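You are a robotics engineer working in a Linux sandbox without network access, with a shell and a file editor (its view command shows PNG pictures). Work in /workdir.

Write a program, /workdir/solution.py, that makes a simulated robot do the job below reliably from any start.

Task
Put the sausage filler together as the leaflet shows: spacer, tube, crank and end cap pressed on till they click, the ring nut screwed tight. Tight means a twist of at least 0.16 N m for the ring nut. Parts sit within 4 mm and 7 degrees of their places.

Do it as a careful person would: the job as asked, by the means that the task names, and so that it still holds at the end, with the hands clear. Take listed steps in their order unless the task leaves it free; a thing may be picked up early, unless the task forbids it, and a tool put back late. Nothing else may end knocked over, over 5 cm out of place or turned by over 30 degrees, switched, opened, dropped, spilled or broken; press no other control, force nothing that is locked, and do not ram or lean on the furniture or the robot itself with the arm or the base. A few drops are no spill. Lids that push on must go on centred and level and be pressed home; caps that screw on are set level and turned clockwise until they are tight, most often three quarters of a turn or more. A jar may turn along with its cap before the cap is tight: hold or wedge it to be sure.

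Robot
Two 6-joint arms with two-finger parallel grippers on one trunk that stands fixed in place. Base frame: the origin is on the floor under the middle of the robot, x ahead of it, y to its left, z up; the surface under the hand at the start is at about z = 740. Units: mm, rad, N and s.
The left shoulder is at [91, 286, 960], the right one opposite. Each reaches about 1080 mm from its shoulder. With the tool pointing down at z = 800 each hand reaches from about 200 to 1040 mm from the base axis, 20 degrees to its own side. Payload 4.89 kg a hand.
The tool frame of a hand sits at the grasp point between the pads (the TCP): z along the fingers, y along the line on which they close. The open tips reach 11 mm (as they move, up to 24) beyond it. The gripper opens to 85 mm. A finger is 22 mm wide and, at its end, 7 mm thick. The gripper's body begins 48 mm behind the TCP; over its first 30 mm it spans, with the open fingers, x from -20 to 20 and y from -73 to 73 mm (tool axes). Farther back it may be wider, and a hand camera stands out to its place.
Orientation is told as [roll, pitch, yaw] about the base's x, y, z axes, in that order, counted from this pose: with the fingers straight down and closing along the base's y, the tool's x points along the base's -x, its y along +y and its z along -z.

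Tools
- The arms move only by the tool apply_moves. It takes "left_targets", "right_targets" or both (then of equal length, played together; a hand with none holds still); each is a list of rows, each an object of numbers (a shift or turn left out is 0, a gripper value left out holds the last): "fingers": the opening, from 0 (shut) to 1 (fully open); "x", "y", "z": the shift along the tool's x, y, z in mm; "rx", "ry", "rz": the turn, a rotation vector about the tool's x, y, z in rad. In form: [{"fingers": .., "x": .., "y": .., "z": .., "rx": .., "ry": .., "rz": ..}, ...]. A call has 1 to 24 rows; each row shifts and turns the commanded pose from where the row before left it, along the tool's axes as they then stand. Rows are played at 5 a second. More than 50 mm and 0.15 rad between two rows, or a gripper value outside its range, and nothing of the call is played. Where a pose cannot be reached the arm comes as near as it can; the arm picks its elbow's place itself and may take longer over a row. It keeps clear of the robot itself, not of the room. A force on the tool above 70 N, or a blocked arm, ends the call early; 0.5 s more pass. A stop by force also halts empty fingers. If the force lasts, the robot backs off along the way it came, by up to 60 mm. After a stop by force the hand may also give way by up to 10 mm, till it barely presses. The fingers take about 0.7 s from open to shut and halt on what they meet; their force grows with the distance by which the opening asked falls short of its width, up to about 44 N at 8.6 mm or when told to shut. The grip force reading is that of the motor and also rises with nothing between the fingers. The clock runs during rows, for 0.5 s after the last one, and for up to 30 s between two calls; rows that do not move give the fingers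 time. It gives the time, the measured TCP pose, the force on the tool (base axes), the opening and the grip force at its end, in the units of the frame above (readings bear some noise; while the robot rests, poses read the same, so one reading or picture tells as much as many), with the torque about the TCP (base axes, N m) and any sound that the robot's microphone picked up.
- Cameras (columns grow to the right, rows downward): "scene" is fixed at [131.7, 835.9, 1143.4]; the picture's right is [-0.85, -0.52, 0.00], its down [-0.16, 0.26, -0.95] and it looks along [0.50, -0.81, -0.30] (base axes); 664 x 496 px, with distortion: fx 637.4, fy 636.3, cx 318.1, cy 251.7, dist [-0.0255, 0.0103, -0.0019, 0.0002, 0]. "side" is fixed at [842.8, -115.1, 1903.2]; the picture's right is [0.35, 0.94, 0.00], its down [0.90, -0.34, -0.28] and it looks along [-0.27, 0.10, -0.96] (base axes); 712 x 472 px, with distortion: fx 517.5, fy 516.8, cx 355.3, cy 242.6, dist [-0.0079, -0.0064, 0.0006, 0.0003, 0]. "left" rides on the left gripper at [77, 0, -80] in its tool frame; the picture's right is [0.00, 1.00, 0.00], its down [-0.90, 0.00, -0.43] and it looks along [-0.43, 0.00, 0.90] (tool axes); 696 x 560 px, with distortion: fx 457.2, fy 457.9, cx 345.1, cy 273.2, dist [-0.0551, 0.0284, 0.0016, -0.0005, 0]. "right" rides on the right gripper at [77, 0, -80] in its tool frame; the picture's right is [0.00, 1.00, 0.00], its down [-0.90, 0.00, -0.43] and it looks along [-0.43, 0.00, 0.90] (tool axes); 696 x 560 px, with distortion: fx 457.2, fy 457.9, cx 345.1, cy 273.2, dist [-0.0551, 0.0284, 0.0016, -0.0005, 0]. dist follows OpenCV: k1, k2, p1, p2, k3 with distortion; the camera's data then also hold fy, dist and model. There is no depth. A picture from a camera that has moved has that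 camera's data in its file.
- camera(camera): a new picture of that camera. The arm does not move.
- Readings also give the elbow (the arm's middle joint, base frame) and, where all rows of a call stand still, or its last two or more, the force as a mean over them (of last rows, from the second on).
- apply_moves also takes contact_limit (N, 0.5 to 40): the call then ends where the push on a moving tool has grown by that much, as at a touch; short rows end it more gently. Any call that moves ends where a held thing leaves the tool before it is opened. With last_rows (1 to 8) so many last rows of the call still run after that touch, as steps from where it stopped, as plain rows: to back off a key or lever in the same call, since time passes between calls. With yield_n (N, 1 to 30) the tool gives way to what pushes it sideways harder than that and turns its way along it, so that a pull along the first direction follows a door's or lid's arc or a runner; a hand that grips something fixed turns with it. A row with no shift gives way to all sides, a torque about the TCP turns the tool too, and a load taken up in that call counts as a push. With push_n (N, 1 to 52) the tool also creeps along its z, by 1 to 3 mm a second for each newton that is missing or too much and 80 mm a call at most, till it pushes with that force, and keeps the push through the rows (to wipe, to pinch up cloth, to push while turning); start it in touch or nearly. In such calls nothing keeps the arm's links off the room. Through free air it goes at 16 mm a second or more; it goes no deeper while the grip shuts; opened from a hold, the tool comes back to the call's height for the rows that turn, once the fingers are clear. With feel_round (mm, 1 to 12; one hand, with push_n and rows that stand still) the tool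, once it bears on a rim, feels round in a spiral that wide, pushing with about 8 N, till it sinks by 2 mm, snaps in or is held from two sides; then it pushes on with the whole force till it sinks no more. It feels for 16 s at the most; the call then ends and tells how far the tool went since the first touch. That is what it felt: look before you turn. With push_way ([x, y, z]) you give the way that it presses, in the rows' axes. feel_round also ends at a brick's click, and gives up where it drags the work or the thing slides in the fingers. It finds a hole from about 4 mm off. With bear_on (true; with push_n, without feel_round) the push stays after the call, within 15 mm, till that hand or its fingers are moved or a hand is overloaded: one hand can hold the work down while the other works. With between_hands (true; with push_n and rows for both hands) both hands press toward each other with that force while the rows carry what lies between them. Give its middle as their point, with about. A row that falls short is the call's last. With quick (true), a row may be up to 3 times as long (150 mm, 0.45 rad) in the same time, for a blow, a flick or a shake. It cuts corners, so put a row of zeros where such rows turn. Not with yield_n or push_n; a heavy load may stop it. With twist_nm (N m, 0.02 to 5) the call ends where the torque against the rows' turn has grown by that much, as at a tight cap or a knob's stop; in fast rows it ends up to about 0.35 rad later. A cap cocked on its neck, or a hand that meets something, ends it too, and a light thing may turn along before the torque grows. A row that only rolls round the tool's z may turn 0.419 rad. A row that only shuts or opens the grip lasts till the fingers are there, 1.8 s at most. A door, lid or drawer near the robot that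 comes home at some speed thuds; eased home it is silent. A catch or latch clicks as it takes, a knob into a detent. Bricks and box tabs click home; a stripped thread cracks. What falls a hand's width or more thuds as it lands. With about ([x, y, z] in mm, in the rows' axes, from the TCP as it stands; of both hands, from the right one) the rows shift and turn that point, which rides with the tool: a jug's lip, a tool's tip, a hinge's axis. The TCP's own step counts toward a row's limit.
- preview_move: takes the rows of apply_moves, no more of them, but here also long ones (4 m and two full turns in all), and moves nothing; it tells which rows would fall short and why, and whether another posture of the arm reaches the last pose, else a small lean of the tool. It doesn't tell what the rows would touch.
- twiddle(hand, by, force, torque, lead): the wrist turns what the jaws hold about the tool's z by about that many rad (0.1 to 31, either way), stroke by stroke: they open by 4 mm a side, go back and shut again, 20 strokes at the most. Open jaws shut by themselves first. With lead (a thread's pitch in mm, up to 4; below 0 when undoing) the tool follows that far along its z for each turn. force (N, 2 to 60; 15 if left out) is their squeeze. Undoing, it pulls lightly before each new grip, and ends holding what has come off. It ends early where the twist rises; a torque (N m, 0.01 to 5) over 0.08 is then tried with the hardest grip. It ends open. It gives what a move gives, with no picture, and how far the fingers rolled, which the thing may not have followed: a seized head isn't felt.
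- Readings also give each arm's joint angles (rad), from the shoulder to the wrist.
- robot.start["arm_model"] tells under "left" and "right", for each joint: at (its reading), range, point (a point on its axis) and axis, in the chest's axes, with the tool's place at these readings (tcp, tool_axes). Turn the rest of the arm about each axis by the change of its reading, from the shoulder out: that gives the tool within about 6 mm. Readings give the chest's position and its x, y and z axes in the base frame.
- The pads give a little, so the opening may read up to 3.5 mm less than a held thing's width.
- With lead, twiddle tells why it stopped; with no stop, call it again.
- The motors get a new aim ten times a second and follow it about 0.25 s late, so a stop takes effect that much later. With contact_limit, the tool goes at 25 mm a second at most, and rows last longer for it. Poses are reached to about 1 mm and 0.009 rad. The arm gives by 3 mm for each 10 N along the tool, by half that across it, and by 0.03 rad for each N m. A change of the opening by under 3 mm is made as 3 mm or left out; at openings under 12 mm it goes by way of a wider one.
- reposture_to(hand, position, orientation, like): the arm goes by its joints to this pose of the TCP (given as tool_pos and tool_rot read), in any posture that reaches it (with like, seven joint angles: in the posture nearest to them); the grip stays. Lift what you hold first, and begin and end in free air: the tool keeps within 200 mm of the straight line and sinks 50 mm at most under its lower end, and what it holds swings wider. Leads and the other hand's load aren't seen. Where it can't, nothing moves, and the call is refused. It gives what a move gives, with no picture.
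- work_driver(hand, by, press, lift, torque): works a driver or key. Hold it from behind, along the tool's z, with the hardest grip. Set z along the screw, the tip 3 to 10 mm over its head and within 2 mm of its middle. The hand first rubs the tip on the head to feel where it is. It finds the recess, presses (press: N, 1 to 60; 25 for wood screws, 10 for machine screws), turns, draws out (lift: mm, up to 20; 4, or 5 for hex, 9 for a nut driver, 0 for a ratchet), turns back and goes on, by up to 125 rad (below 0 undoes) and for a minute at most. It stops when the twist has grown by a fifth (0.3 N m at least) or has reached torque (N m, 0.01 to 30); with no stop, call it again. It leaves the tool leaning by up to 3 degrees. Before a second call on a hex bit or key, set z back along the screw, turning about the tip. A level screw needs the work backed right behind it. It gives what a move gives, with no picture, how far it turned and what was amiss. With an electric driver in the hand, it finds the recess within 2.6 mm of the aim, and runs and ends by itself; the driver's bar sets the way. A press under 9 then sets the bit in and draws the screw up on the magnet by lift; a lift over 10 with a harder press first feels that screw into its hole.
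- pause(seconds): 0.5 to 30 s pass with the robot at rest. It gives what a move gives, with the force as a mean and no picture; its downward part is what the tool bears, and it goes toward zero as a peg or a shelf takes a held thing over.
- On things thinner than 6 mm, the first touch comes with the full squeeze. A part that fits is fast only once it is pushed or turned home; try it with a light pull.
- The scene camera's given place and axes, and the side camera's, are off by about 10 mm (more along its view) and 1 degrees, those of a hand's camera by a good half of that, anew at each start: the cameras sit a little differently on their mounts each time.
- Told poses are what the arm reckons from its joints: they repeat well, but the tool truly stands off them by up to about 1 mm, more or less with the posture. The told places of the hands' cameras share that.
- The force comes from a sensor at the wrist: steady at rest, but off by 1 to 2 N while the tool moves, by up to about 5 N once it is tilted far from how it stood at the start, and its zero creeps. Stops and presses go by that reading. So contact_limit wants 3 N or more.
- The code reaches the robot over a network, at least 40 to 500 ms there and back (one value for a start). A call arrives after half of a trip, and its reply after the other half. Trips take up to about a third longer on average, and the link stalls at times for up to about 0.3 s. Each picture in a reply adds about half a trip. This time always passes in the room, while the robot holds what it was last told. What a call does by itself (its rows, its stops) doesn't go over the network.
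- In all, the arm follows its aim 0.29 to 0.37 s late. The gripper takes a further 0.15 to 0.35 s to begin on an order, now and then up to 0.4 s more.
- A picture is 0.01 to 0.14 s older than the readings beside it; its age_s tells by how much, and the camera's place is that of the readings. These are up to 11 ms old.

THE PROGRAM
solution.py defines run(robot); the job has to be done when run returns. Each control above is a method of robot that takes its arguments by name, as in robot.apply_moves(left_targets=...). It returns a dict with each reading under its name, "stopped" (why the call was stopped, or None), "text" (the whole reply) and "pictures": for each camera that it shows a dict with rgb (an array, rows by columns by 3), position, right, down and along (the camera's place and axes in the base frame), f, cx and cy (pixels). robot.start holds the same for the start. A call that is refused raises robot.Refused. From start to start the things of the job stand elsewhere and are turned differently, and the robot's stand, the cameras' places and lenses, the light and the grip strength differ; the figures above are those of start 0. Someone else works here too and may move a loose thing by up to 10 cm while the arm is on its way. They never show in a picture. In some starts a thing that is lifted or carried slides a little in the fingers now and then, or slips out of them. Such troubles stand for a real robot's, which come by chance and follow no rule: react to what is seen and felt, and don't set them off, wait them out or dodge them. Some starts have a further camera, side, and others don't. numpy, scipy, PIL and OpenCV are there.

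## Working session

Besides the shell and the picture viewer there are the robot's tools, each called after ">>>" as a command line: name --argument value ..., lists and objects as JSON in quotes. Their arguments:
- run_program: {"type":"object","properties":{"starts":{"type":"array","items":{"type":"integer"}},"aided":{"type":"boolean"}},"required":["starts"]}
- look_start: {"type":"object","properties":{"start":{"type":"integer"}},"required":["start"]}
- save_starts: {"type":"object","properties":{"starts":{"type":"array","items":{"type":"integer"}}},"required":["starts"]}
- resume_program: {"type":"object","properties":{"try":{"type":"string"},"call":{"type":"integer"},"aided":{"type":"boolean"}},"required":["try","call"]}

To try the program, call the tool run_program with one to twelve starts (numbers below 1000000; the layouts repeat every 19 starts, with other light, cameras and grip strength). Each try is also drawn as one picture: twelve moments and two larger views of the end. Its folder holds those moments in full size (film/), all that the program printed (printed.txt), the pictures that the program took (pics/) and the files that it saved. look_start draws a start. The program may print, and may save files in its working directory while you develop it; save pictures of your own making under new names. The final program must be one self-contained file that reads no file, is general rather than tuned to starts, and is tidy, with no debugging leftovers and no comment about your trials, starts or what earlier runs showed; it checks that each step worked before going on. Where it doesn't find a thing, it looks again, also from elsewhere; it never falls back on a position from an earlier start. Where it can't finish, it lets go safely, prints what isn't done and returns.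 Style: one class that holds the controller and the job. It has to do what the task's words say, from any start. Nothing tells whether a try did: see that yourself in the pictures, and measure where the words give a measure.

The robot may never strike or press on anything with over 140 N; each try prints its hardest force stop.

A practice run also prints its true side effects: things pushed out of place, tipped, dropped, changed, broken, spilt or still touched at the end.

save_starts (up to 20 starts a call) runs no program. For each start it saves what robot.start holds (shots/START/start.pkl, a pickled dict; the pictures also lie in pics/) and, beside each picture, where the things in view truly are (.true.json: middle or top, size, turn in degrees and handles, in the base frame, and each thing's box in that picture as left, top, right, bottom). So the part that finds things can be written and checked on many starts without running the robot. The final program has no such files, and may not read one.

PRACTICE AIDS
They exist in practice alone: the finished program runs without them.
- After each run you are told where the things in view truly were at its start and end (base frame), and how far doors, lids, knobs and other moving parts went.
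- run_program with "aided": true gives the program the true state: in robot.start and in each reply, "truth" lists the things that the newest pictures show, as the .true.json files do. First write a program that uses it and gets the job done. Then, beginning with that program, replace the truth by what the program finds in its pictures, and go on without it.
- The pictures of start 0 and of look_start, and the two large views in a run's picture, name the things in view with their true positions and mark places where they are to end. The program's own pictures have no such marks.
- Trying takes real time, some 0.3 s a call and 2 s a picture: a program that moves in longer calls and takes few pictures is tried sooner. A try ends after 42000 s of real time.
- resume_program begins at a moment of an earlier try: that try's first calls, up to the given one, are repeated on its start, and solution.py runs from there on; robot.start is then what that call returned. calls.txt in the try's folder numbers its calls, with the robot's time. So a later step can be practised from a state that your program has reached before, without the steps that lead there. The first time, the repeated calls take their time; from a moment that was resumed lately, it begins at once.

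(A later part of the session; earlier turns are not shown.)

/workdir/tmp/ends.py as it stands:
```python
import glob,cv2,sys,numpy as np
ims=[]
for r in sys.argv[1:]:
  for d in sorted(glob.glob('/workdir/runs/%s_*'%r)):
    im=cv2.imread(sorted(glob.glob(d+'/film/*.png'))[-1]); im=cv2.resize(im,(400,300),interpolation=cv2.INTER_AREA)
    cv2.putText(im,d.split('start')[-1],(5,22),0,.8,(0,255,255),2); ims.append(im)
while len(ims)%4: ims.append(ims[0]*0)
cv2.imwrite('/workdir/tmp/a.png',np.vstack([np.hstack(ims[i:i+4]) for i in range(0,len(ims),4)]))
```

View /workdir/tmp/a.png

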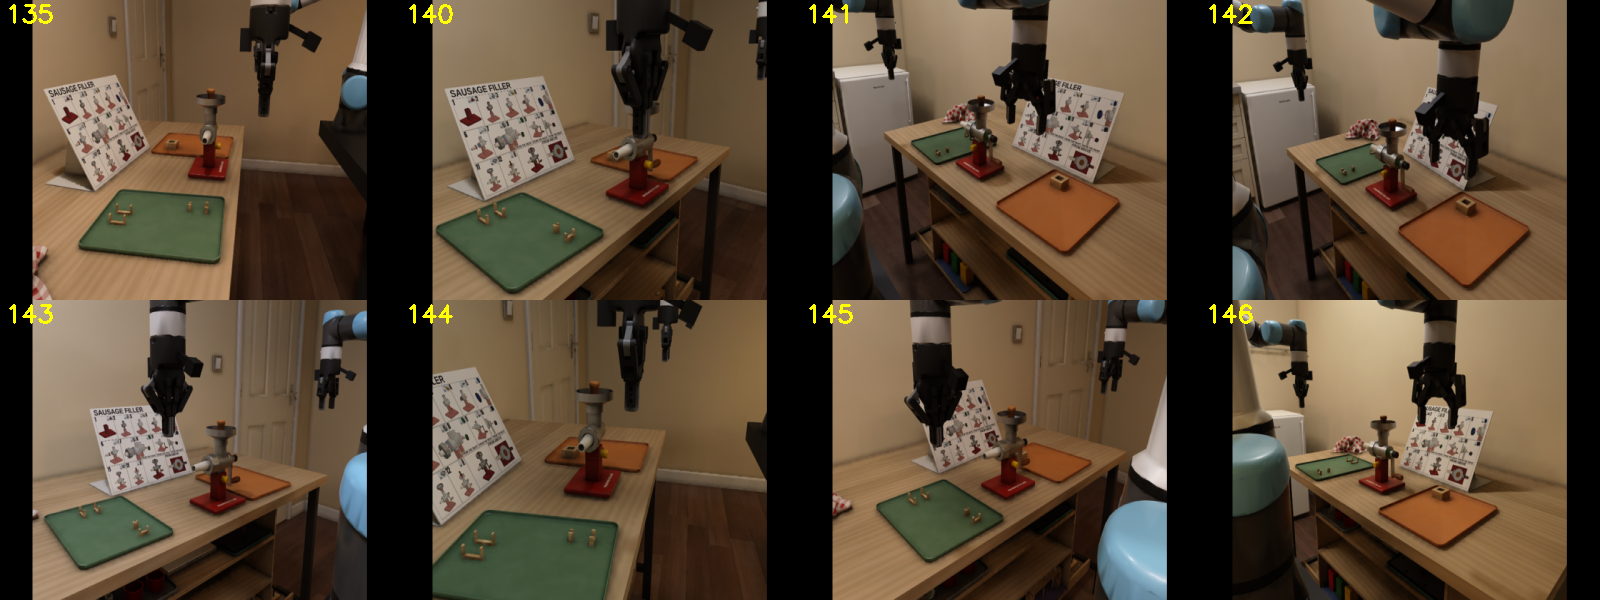

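>>> run_program --starts '[147,148,149,150,151,152,153,154]'

```text
start 147: the program ran to its end; ended at 1138 s after 481 calls; force stops 0; side effects: none; picture: runs/077_start147/film.png
truly, at the start (base frame, mm): filler stand middle [765.0, 4.0, 790.0], turned -109.0 degrees; filler barrel middle [832.0, -218.0, 807.0], turned -82.0 degrees; lock pin middle [662.0, 268.0, 763.0], turned -83.0 degrees; feed auger middle [853.0, 341.0, 767.0], turned 7.0 degrees; thrust collar middle [754.0, -384.0, 749.0], turned 4.0 degrees; feed hopper middle [840.0, -486.0, 764.0], turned -165.0 degrees; meat pusher middle [736.0, -455.0, 785.0], turned -94.0 degrees; star spacer middle [723.0, 436.0, 752.0], turned 38.0 degrees; sausage tube middle [830.0, 444.0, 764.0], turned 106.0 degrees; ring nut middle [620.0, 349.0, 759.0], turned 176.0 degrees; hand crank middle [721.0, -263.0, 774.0], turned -83.0 degrees; end cap middle [606.0, -357.0, 753.0], turned -77.0 degrees; green tray middle [748.0, 338.0, 754.0], turned -83.0 degrees
truly, at the end (base frame, mm): filler stand middle [659.0, -1.0, 790.0], turned -90.0 degrees; filler barrel middle [660.0, -6.0, 875.0], turned -89.0 degrees; lock pin middle [652.0, -2.0, 823.0], turned -89.0 degrees; feed auger middle [660.0, -21.0, 867.0], turned 0.0 degrees; thrust collar middle [660.0, -56.0, 866.0], turned 0.0 degrees; feed hopper middle [659.0, -10.0, 944.0], turned -140.0 degrees; meat pusher middle [659.0, -10.0, 943.0], turned -58.0 degrees; star spacer middle [660.0, 41.0, 868.0], turned 180.0 degrees; sausage tube middle [660.0, 79.0, 868.0], turned 180.0 degrees; ring nut middle [660.0, 41.0, 868.0], turned 0.0 degrees; hand crank middle [660.0, -92.0, 831.0], turned 2.0 degrees;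 end cap middle [660.0, -85.0, 867.0], turned 0.0 degrees; green tray middle [748.0, 338.0, 754.0], turned -83.0 degrees; orange tray middle [749.0, -284.0, 755.0], turned -83.0 degrees
Trouble: the fingers did not get round the end cap.
The filler is put together.

start 148: the program ran to its end; ended at 1128 s after 522 calls; force stops 0; side effects: none; picture: runs/077_start148/film.png
truly, at the start (base frame, mm): filler stand middle [651.0, 33.0, 790.0], turned -78.0 degrees; filler barrel middle [782.0, -188.0, 807.0], turned -88.0 degrees; lock pin middle [599.0, 332.0, 763.0], turned -93.0 degrees; feed auger middle [799.0, 372.0, 767.0], turned -3.0 degrees; thrust collar middle [635.0, -403.0, 745.0], turned 5.0 degrees; feed hopper middle [789.0, -312.0, 768.0], turned -89.0 degrees; meat pusher middle [581.0, -293.0, 789.0], turned -14.0 degrees; star spacer middle [772.0, 488.0, 752.0], turned -12.0 degrees; sausage tube middle [711.0, 337.0, 761.0], turned -111.0 degrees; ring nut middle [608.0, 419.0, 759.0], turned 168.0 degrees; hand crank middle [603.0, -168.0, 756.0], turned -165.0 degrees; end cap middle [587.0, -428.0, 749.0], turned 173.0 degrees; green tray middle [696.0, 387.0, 754.0], turned -93.0 degrees; orange tray middle [693.0, -245.0, 755.0], turned -89.0 degrees
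truly, at the end (base frame, mm): filler stand middle [660.0, 4.0, 790.0], turned -89.0 degrees; filler barrel middle [660.0, -1.0, 875.0], turned -87.0 degrees; lock pin middle [652.0, 3.0, 823.0], turned -91.0 degrees; feed auger middle [661.0, -16.0, 867.0], turned 1.0 degrees; thrust collar middle [661.0, -51.0, 866.0], turned -179.0 degrees; feed hopper middle [661.0, -5.0, 944.0], turned -72.0 degrees; meat pusher middle [661.0, -4.0, 943.0], turned 0.0 degrees; star spacer middle [660.0, 46.0, 868.0], turned 0.0 degrees; sausage tube middle [660.0, 84.0, 868.0], turned -179.0 degrees; ring nut middle [660.0, 46.0, 868.0], turned 1.0 degrees; hand crank middle [663.0, -87.0, 831.0], turned 1.0 degrees; end cap middle [662.0, -80.0, 867.0], turned 1.0 degrees; green tray middle [695.0, 388.0, 754.0], turned -93.0 degrees; orange tray middle [693.0, -245.0, 755.0], turned -89.0 degrees
Trouble: the tube is not where it was.
Trouble: the fingers did not get round the thrust collar.
The filler is put together.

start 149: the program ran to its end; ended at 1096 s after 494 calls; force stops 0; side effects: none; picture: runs/077_start149/film.png
truly, at the start (base frame, mm): filler stand middle [669.0, -19.0, 790.0], turned -9.0 degrees; filler barrel middle [773.0, -274.0, 807.0], turned -88.0 degrees; lock pin middle [617.0, 180.0, 763.0], turned -91.0 degrees; feed auger middle [815.0, 227.0, 767.0], turned -1.0 degrees; thrust collar middle [616.0, -349.0, 749.0], turned -78.0 degrees; feed hopper middle [740.0, -538.0, 764.0], turned -91.0 degrees; meat pusher middle [594.0, -446.0, 789.0], turned 87.0 degrees; star spacer middle [698.0, 428.0, 748.0], turned 35.0 degrees; sausage tube middle [757.0, 234.0, 761.0], turned -88.0 degrees; ring nut middle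 [658.0, 294.0, 759.0], turned -82.0 degrees; hand crank middle [550.0, -278.0, 756.0], turned -76.0 degrees; end cap middle [718.0, -313.0, 753.0], turned 142.0 degrees; green tray middle [711.0, 238.0, 754.0], turned -91.0 degrees; orange tray middle [684.0, -332.0, 755.0], turned -89.0 degrees
truly, at the end (base frame, mm): filler stand middle [660.0, -10.0, 790.0], turned -90.0 degrees; filler barrel middle [661.0, -15.0, 875.0], turned -86.0 degrees; lock pin middle [653.0, -11.0, 823.0], turned -90.0 degrees; feed auger middle [661.0, -29.0, 867.0], turned 0.0 degrees; thrust collar middle [661.0, -65.0, 866.0], turned 1.0 degrees; feed hopper middle [661.0, -20.0, 944.0], turned -56.0 degrees; meat pusher middle [661.0, -20.0, 943.0], turned 113.0 degrees; star spacer middle [661.0, 32.0, 868.0], turned 180.0 degrees; sausage tube middle [661.0, 70.0, 868.0], turned 0.0 degrees; ring nut middle [661.0, 32.0, 868.0], turned 0.0 degrees; hand crank middle [667.0, -100.0, 832.0], turned 0.0 degrees; end cap middle [660.0, -93.0, 867.0], turned 0.0 degrees; orange tray middle [684.0, -332.0, 755.0], turned -89.0 degrees; green tray middle [711.0, 238.0, 754.0], turned -91.0 degrees
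Trouble: the tube is not where it was.
The filler is put together.

start 150: the program ran to its end; ended at 1152 s after 511 calls; force stops 0; side effects: none; picture: runs/077_start150/film.png
truly, at the start (base frame, mm): filler stand middle [857.0, 13.0, 790.0], turned -13.0 degrees; filler barrel middle [936.0, -235.0, 807.0], turned -94.0 degrees; lock pin middle [768.0, 245.0, 763.0], turned -88.0 degrees; feed auger middle [964.0, 302.0, 767.0], turned 2.0 degrees; thrust collar middle [779.0, -212.0, 749.0], turned -100.0 degrees; feed hopper middle [923.0, -487.0, 764.0], turned -101.0 degrees; meat pusher middle [707.0, -288.0, 789.0], turned -38.0 degrees; star spacer middle [827.0, 404.0, 752.0], turned -89.0 degrees; sausage tube middle [851.0, 301.0, 761.0], turned -82.0 degrees; ring nut middle [729.0, 312.0, 759.0], turned -135.0 degrees; hand crank middle [841.0, -296.0, 756.0], turned 128.0 degrees; end cap middle [690.0, -375.0, 753.0], turned -61.0 degrees; green tray middle [859.0, 308.0, 754.0], turned -88.0 degrees
truly, at the end (base frame, mm): filler stand middle [729.0, 1.0, 790.0], turned -90.0 degrees; filler barrel middle [730.0, -4.0, 875.0], turned -93.0 degrees; lock pin middle [722.0, 0.0, 823.0], turned -90.0 degrees; feed auger middle [730.0, -19.0, 867.0], turned 0.0 degrees; thrust collar middle [729.0, -54.0, 866.0], turned 179.0 degrees; feed hopper middle [729.0, -8.0, 944.0], turned -63.0 degrees; meat pusher middle [730.0, -9.0, 943.0], turned -42.0 degrees; star spacer middle [730.0, 43.0, 868.0], turned 0.0 degrees; sausage tube middle [730.0, 81.0, 868.0], turned 180.0 degrees; ring nut middle [730.0, 43.0, 868.0], turned 0.0 degrees; hand crank middle [722.0, -90.0, 832.0], turned 179.0 degrees;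 end cap middle [729.0, -83.0, 867.0], turned 0.0 degrees
Trouble: the crank is not where it was.
The filler is put together.

start 151: the program ran to its end; ended at 1295 s after 511 calls; force stops 0; side effects: none; picture: runs/077_start151/film.png
truly, at the start (base frame, mm): filler stand middle [801.0, -34.0, 790.0], turned -4.0 degrees; filler barrel middle [890.0, -329.0, 807.0], turned -89.0 degrees; lock pin middle [711.0, 127.0, 763.0], turned -90.0 degrees; feed auger middle [909.0, 177.0, 767.0], turned 0.0 degrees; thrust collar middle [720.0, -384.0, 749.0], turned -73.0 degrees; feed hopper middle [915.0, -582.0, 764.0], turned 112.0 degrees; meat pusher middle [691.0, -475.0, 789.0], turned -135.0 degrees; star spacer middle [830.0, 273.0, 752.0], turned -63.0 degrees; sausage tube middle [811.0, 175.0, 761.0], turned 62.0 degrees; ring nut middle [676.0, 213.0, 759.0], turned -82.0 degrees; hand crank middle [718.0, -592.0, 752.0], turned 6.0 degrees; end cap middle [657.0, -337.0, 753.0], turned -90.0 degrees; green tray middle [805.0, 187.0, 754.0], turned -90.0 degrees
truly, at the end (base frame, mm): filler stand middle [681.0, -65.0, 790.0], turned -90.0 degrees; filler barrel middle [681.0, -70.0, 875.0], turned -91.0 degrees; lock pin middle [674.0, -65.0, 823.0], turned -89.0 degrees; feed auger middle [682.0, -84.0, 867.0], turned 0.0 degrees; thrust collar middle [682.0, -120.0, 866.0], turned 180.0 degrees; feed hopper middle [682.0, -74.0, 944.0], turned 161.0 degrees; meat pusher middle [682.0, -74.0, 943.0], turned -85.0 degrees; star spacer middle [682.0, -23.0, 868.0], turned 0.0 degrees; sausage tube middle [682.0, 15.0, 868.0], turned 180.0 degrees; ring nut middle [682.0, -23.0, 868.0], turned 0.0 degrees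; hand crank middle [675.0, -155.0, 832.0], turned 180.0 degrees; end cap middle [681.0, -148.0, 867.0], turned 0.0 degrees; orange tray middle [800.0, -386.0, 755.0], turned -90.0 degrees
Trouble: the tube has slipped out of the fingers.
The filler is put together.

start 152: the program ran to its end; ended at 1335 s after 591 calls; force stops 0; side effects: none; picture: runs/077_start152/film.png
truly, at the start (base frame, mm): filler stand middle [590.0, 46.0, 790.0], turned 91.0 degrees; filler barrel middle [745.0, -235.0, 807.0], turned -86.0 degrees; lock pin middle [549.0, 225.0, 763.0], turned -89.0 degrees; feed auger middle [745.0, 280.0, 767.0], turned 1.0 degrees; thrust collar middle [644.0, -367.0, 749.0], turned -90.0 degrees; feed hopper middle [653.0, -490.0, 764.0], turned -87.0 degrees; meat pusher middle [554.0, -220.0, 789.0], turned -106.0 degrees; star spacer middle [680.0, 475.0, 748.0], turned -104.0 degrees; sausage tube middle [638.0, 261.0, 761.0], turned -138.0 degrees; ring nut middle [553.0, 385.0, 759.0], turned 109.0 degrees; hand crank middle [640.0, -211.0, 756.0], turned 166.0 degrees; end cap middle [527.0, -381.0, 753.0], turned 144.0 degrees; orange tray middle [658.0, -295.0, 755.0], turned -87.0 degrees; green tray middle [641.0, 287.0, 754.0], turned -89.0 degrees
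truly, at the end (base frame, mm): filler stand middle [660.0, 0.0, 790.0], turned -90.0 degrees; filler barrel middle [661.0, -4.0, 875.0], turned -88.0 degrees; lock pin middle [653.0, 0.0, 823.0], turned -91.0 degrees; feed auger middle [661.0, -19.0, 867.0], turned 0.0 degrees; thrust collar middle [661.0, -55.0, 866.0], turned 0.0 degrees; feed hopper middle [661.0, -9.0, 944.0], turned -84.0 degrees; meat pusher middle [661.0, -9.0, 943.0], turned -92.0 degrees; star spacer middle [661.0, 42.0, 868.0], turned 0.0 degrees; sausage tube middle [661.0, 80.0, 868.0], turned -180.0 degrees; ring nut middle [661.0, 43.0, 868.0], turned 0.0 degrees; hand crank middle [661.0, -91.0, 831.0], turned 179.0 degrees; end cap middle [661.0, -83.0, 867.0], turned -180.0 degrees; green tray middle [640.0, 287.0, 754.0], turned -89.0 degrees; orange tray middle [658.0, -296.0, 755.0], turned -87.0 degrees
Trouble: the stand has slipped out of the fingers.
Trouble: the stand is not as it should be.
Trouble: the tube is not where it was.
Trouble: the crank has slipped out of the fingers.
The filler is put together.

start 153: the program ran to its end; ended at 1144 s after 468 calls; force stops 0; side effects: none; picture: runs/077_start153/film.png
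truly, at the start (base frame, mm): filler stand middle [645.0, 113.0, 790.0], turned 114.0 degrees; filler barrel middle [724.0, -177.0, 807.0], turned -87.0 degrees; lock pin middle [568.0, 395.0, 763.0], turned -93.0 degrees; feed auger middle [768.0, 437.0, 767.0], turned -3.0 degrees; thrust collar middle [552.0, -260.0, 749.0], turned 179.0 degrees; feed hopper middle [739.0, -336.0, 768.0], turned 178.0 degrees; meat pusher middle [494.0, -220.0, 789.0], turned -117.0 degrees; star spacer middle [678.0, 467.0, 752.0], turned -83.0 degrees; sausage tube middle [666.0, 385.0, 782.0], turned -93.0 degrees; ring nut middle [548.0, 498.0, 759.0], turned 18.0 degrees; hand crank middle [605.0, -169.0, 756.0], turned 19.0 degrees; end cap middle [666.0, -212.0, 753.0], turned 15.0 degrees; green tray middle [664.0, 451.0, 754.0], turned -93.0 degrees; orange tray middle [636.0, -236.0, 755.0], turned -88.0 degrees
truly, at the end (base frame, mm): filler stand middle [660.0, 14.0, 790.0], turned -89.0 degrees; filler barrel middle [661.0, 10.0, 875.0], turned -87.0 degrees; lock pin middle [652.0, 13.0, 823.0], turned -90.0 degrees; feed auger middle [661.0, -5.0, 867.0], turned 1.0 degrees; thrust collar middle [661.0, -41.0, 866.0], turned 1.0 degrees; feed hopper middle [661.0, 6.0, 944.0], turned -160.0 degrees; meat pusher middle [661.0, 5.0, 943.0], turned 177.0 degrees; star spacer middle [660.0, 56.0, 868.0], turned 1.0 degrees; sausage tube middle [660.0, 94.0, 868.0], turned 1.0 degrees; ring nut middle [660.0, 57.0, 868.0], turned 1.0 degrees; hand crank middle [662.0, -76.0, 831.0], turned 1.0 degrees; end cap middle [662.0, -69.0, 867.0], turned -179.0 degrees; green tray middle [663.0, 451.0, 754.0], turned -93.0 degrees; orange tray middle [635.0, -236.0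, 755.0], turned -88.0 degrees
The filler is put together.

start 154: the program ran to its end; ended at 1077 s after 479 calls; force stops 0; side effects: none; picture: runs/077_start154/film.png
truly, at the start (base frame, mm): filler stand middle [793.0, 40.0, 790.0], turned 9.0 degrees; filler barrel middle [852.0, -189.0, 807.0], turned -90.0 degrees; lock pin middle [654.0, 286.0, 763.0], turned -87.0 degrees; feed auger middle [849.0, 347.0, 767.0], turned 3.0 degrees; thrust collar middle [693.0, -424.0, 745.0], turned 66.0 degrees; feed hopper middle [817.0, -334.0, 768.0], turned 174.0 degrees; meat pusher middle [789.0, -194.0, 789.0], turned -85.0 degrees; star spacer middle [728.0, 393.0, 752.0], turned -157.0 degrees; sausage tube middle [614.0, 339.0, 761.0], turned 175.0 degrees; ring nut middle [716.0, 516.0, 755.0], turned 127.0 degrees; hand crank middle [709.0, -194.0, 756.0], turned 89.0 degrees; end cap middle [729.0, -325.0, 753.0], turned 19.0 degrees; green tray middle [744.0, 351.0, 754.0], turned -87.0 degrees; orange tray middle [761.0, -242.0, 755.0], turned -92.0 degrees
truly, at the end (base frame, mm): filler stand middle [659.0, 8.0, 790.0], turned -90.0 degrees; filler barrel middle [660.0, 3.0, 875.0], turned -88.0 degrees; lock pin middle [652.0, 7.0, 823.0], turned -90.0 degrees; feed auger middle [660.0, -12.0, 867.0], turned 0.0 degrees; thrust collar middle [660.0, -47.0, 866.0], turned 0.0 degrees; feed hopper middle [660.0, -1.0, 944.0], turned -153.0 degrees; meat pusher middle [661.0, -2.0, 943.0], turned -78.0 degrees; star spacer middle [660.0, 50.0, 868.0], turned 0.0 degrees; sausage tube middle [660.0, 88.0, 868.0], turned 180.0 degrees; ring nut middle [660.0, 50.0, 868.0], turned 180.0 degrees; hand crank middle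 [661.0, -83.0, 831.0], turned 0.0 degrees; end cap middle [660.0, -76.0, 867.0], turned 180.0 degrees; green tray middle [744.0, 351.0, 754.0], turned -87.0 degrees; orange tray middle [761.0, -242.0, 755.0], turned -92.0 degrees
The filler is put together.
```

```bash
cd /workdir && cmp solution.py tmp/final_v7.py && echo "solution.py = v7" && ./py tmp/ends.py 077 && echo drawn; grep -n -E "open\(|pickle|truth|imwrite|sleep|TODO|/workdir" solution.py; grep -n "^class \|^import \|^from \|print(" solution.py; awk 'length>120' solution.py | wc -l; grep -n "#" solution.py | grep -i -E "start [0-9]|trial|run [0-9]|earlier|tried out"; sed -n '/def sight_load/,/taking and leaving/p' solution.py
```

```text
solution.py = v7
drawn
6:import collections
7:import contextlib
8:import functools
9:import itertools
10:from types import SimpleNamespace as Data
12:import cv2
13:import numpy as np
14:from scipy.optimize import least_squares
15:from scipy.spatial import cKDTree
16:from scipy.spatial.transform import Rotation
756:class Trouble(Exception):
760:class FillerJob:
1683:                print(f"Trouble: {trouble}.")
1697:        print("The filler is put together." if done else f"Not done: {', '.join(names)}.")
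0
    def sight_load(self, hand, views):
        """Finds how the part sits in the fingers. From then on it hides from the views what is behind it."""
        load, tool = self.loads[hand], views[-1].told @ inv(self.cameras[hand])
        part, held = PARTS[load.name], tool @ load.pose
        pivot = pose(moved(held, load.grip.point), tool[:3, :3])

        def worth(result):
            """One view leaves tilt and distance in doubt, so a new pose has to fit clearly better."""
            slip = length(moved(result.pose, load.grip.point) - pivot[:3, 3])
            return result.share - 0.01 * min(slip + angle(result.pose[:3, 2], held[:3, 2]), 6)

        def best(guesses, spread):
            return max((fit(part, T, views[-1:], pivot, spread) for T in guesses), key=worth)

        def near(T):
            rolls = range(-15, 16, 5) if part.period else (0,)
            return best([T @ turn(EZ, roll) for roll in rolls], (1, 0.7, 1, 1.5, 3, 1.5))

        def sagged(T, sag, slip=()):
            return pivot @ turn(EY, sag) @ shift(*slip) @ inv(pivot) @ T

        found = near(held)
        if found.share < SURE:
            downs = [(T @ inv(load.pose))[2, :3] * (-1, 0, -1) for T in (load.home, held)]
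            slips = [(), *(far * unit(down) for far in (8, 16, 24) for down in downs)]
            slid = best([sagged(held, sag, slip) for sag in range(-24, 25, 12) for slip in slips], (4, 0.7, 4, 2, 6, 2))
            found = near(slid.pose) if slid.share > found.share + 0.05 else found
        for sags in (range(-24, 25, 3), range(-2, 3)):
            slid = best([sagged(T, sag) for T in (held, found.pose) for sag in sags], (4, 1, 4, 1.5, 2, 1.5))
            if worth(slid) > worth(found) + 0.015:
                found = max(slid, near(slid.pose), key=worth)
        if found.share < SEEN - 0.1:
            raise Trouble(f"the {load.name} has shifted in the fingers")
        load.pose = inv(tool) @ found.pose
        for view in views:
            view.screens.append((part, view.told @ inv(self.cameras[hand]) @ load.pose))

    # ------------------------------------------------------------ taking and leaving
```

View /workdir/tmp/a.png

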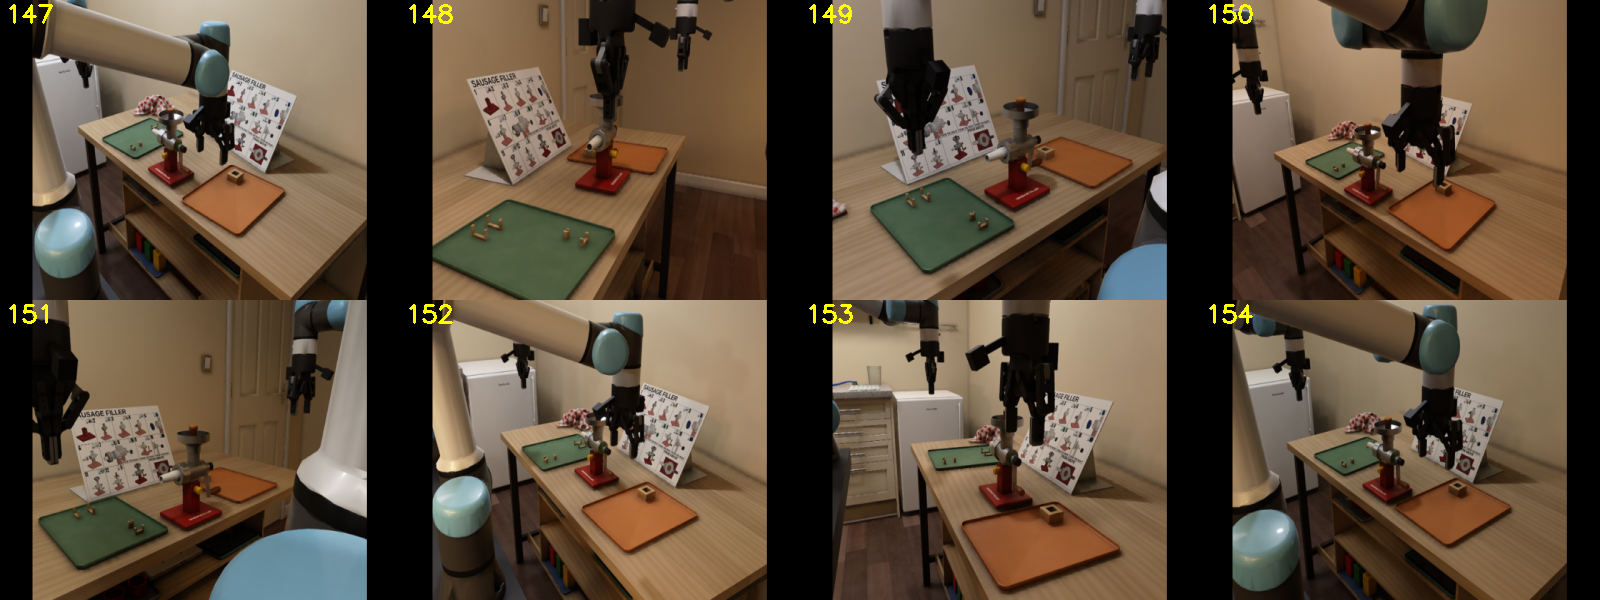

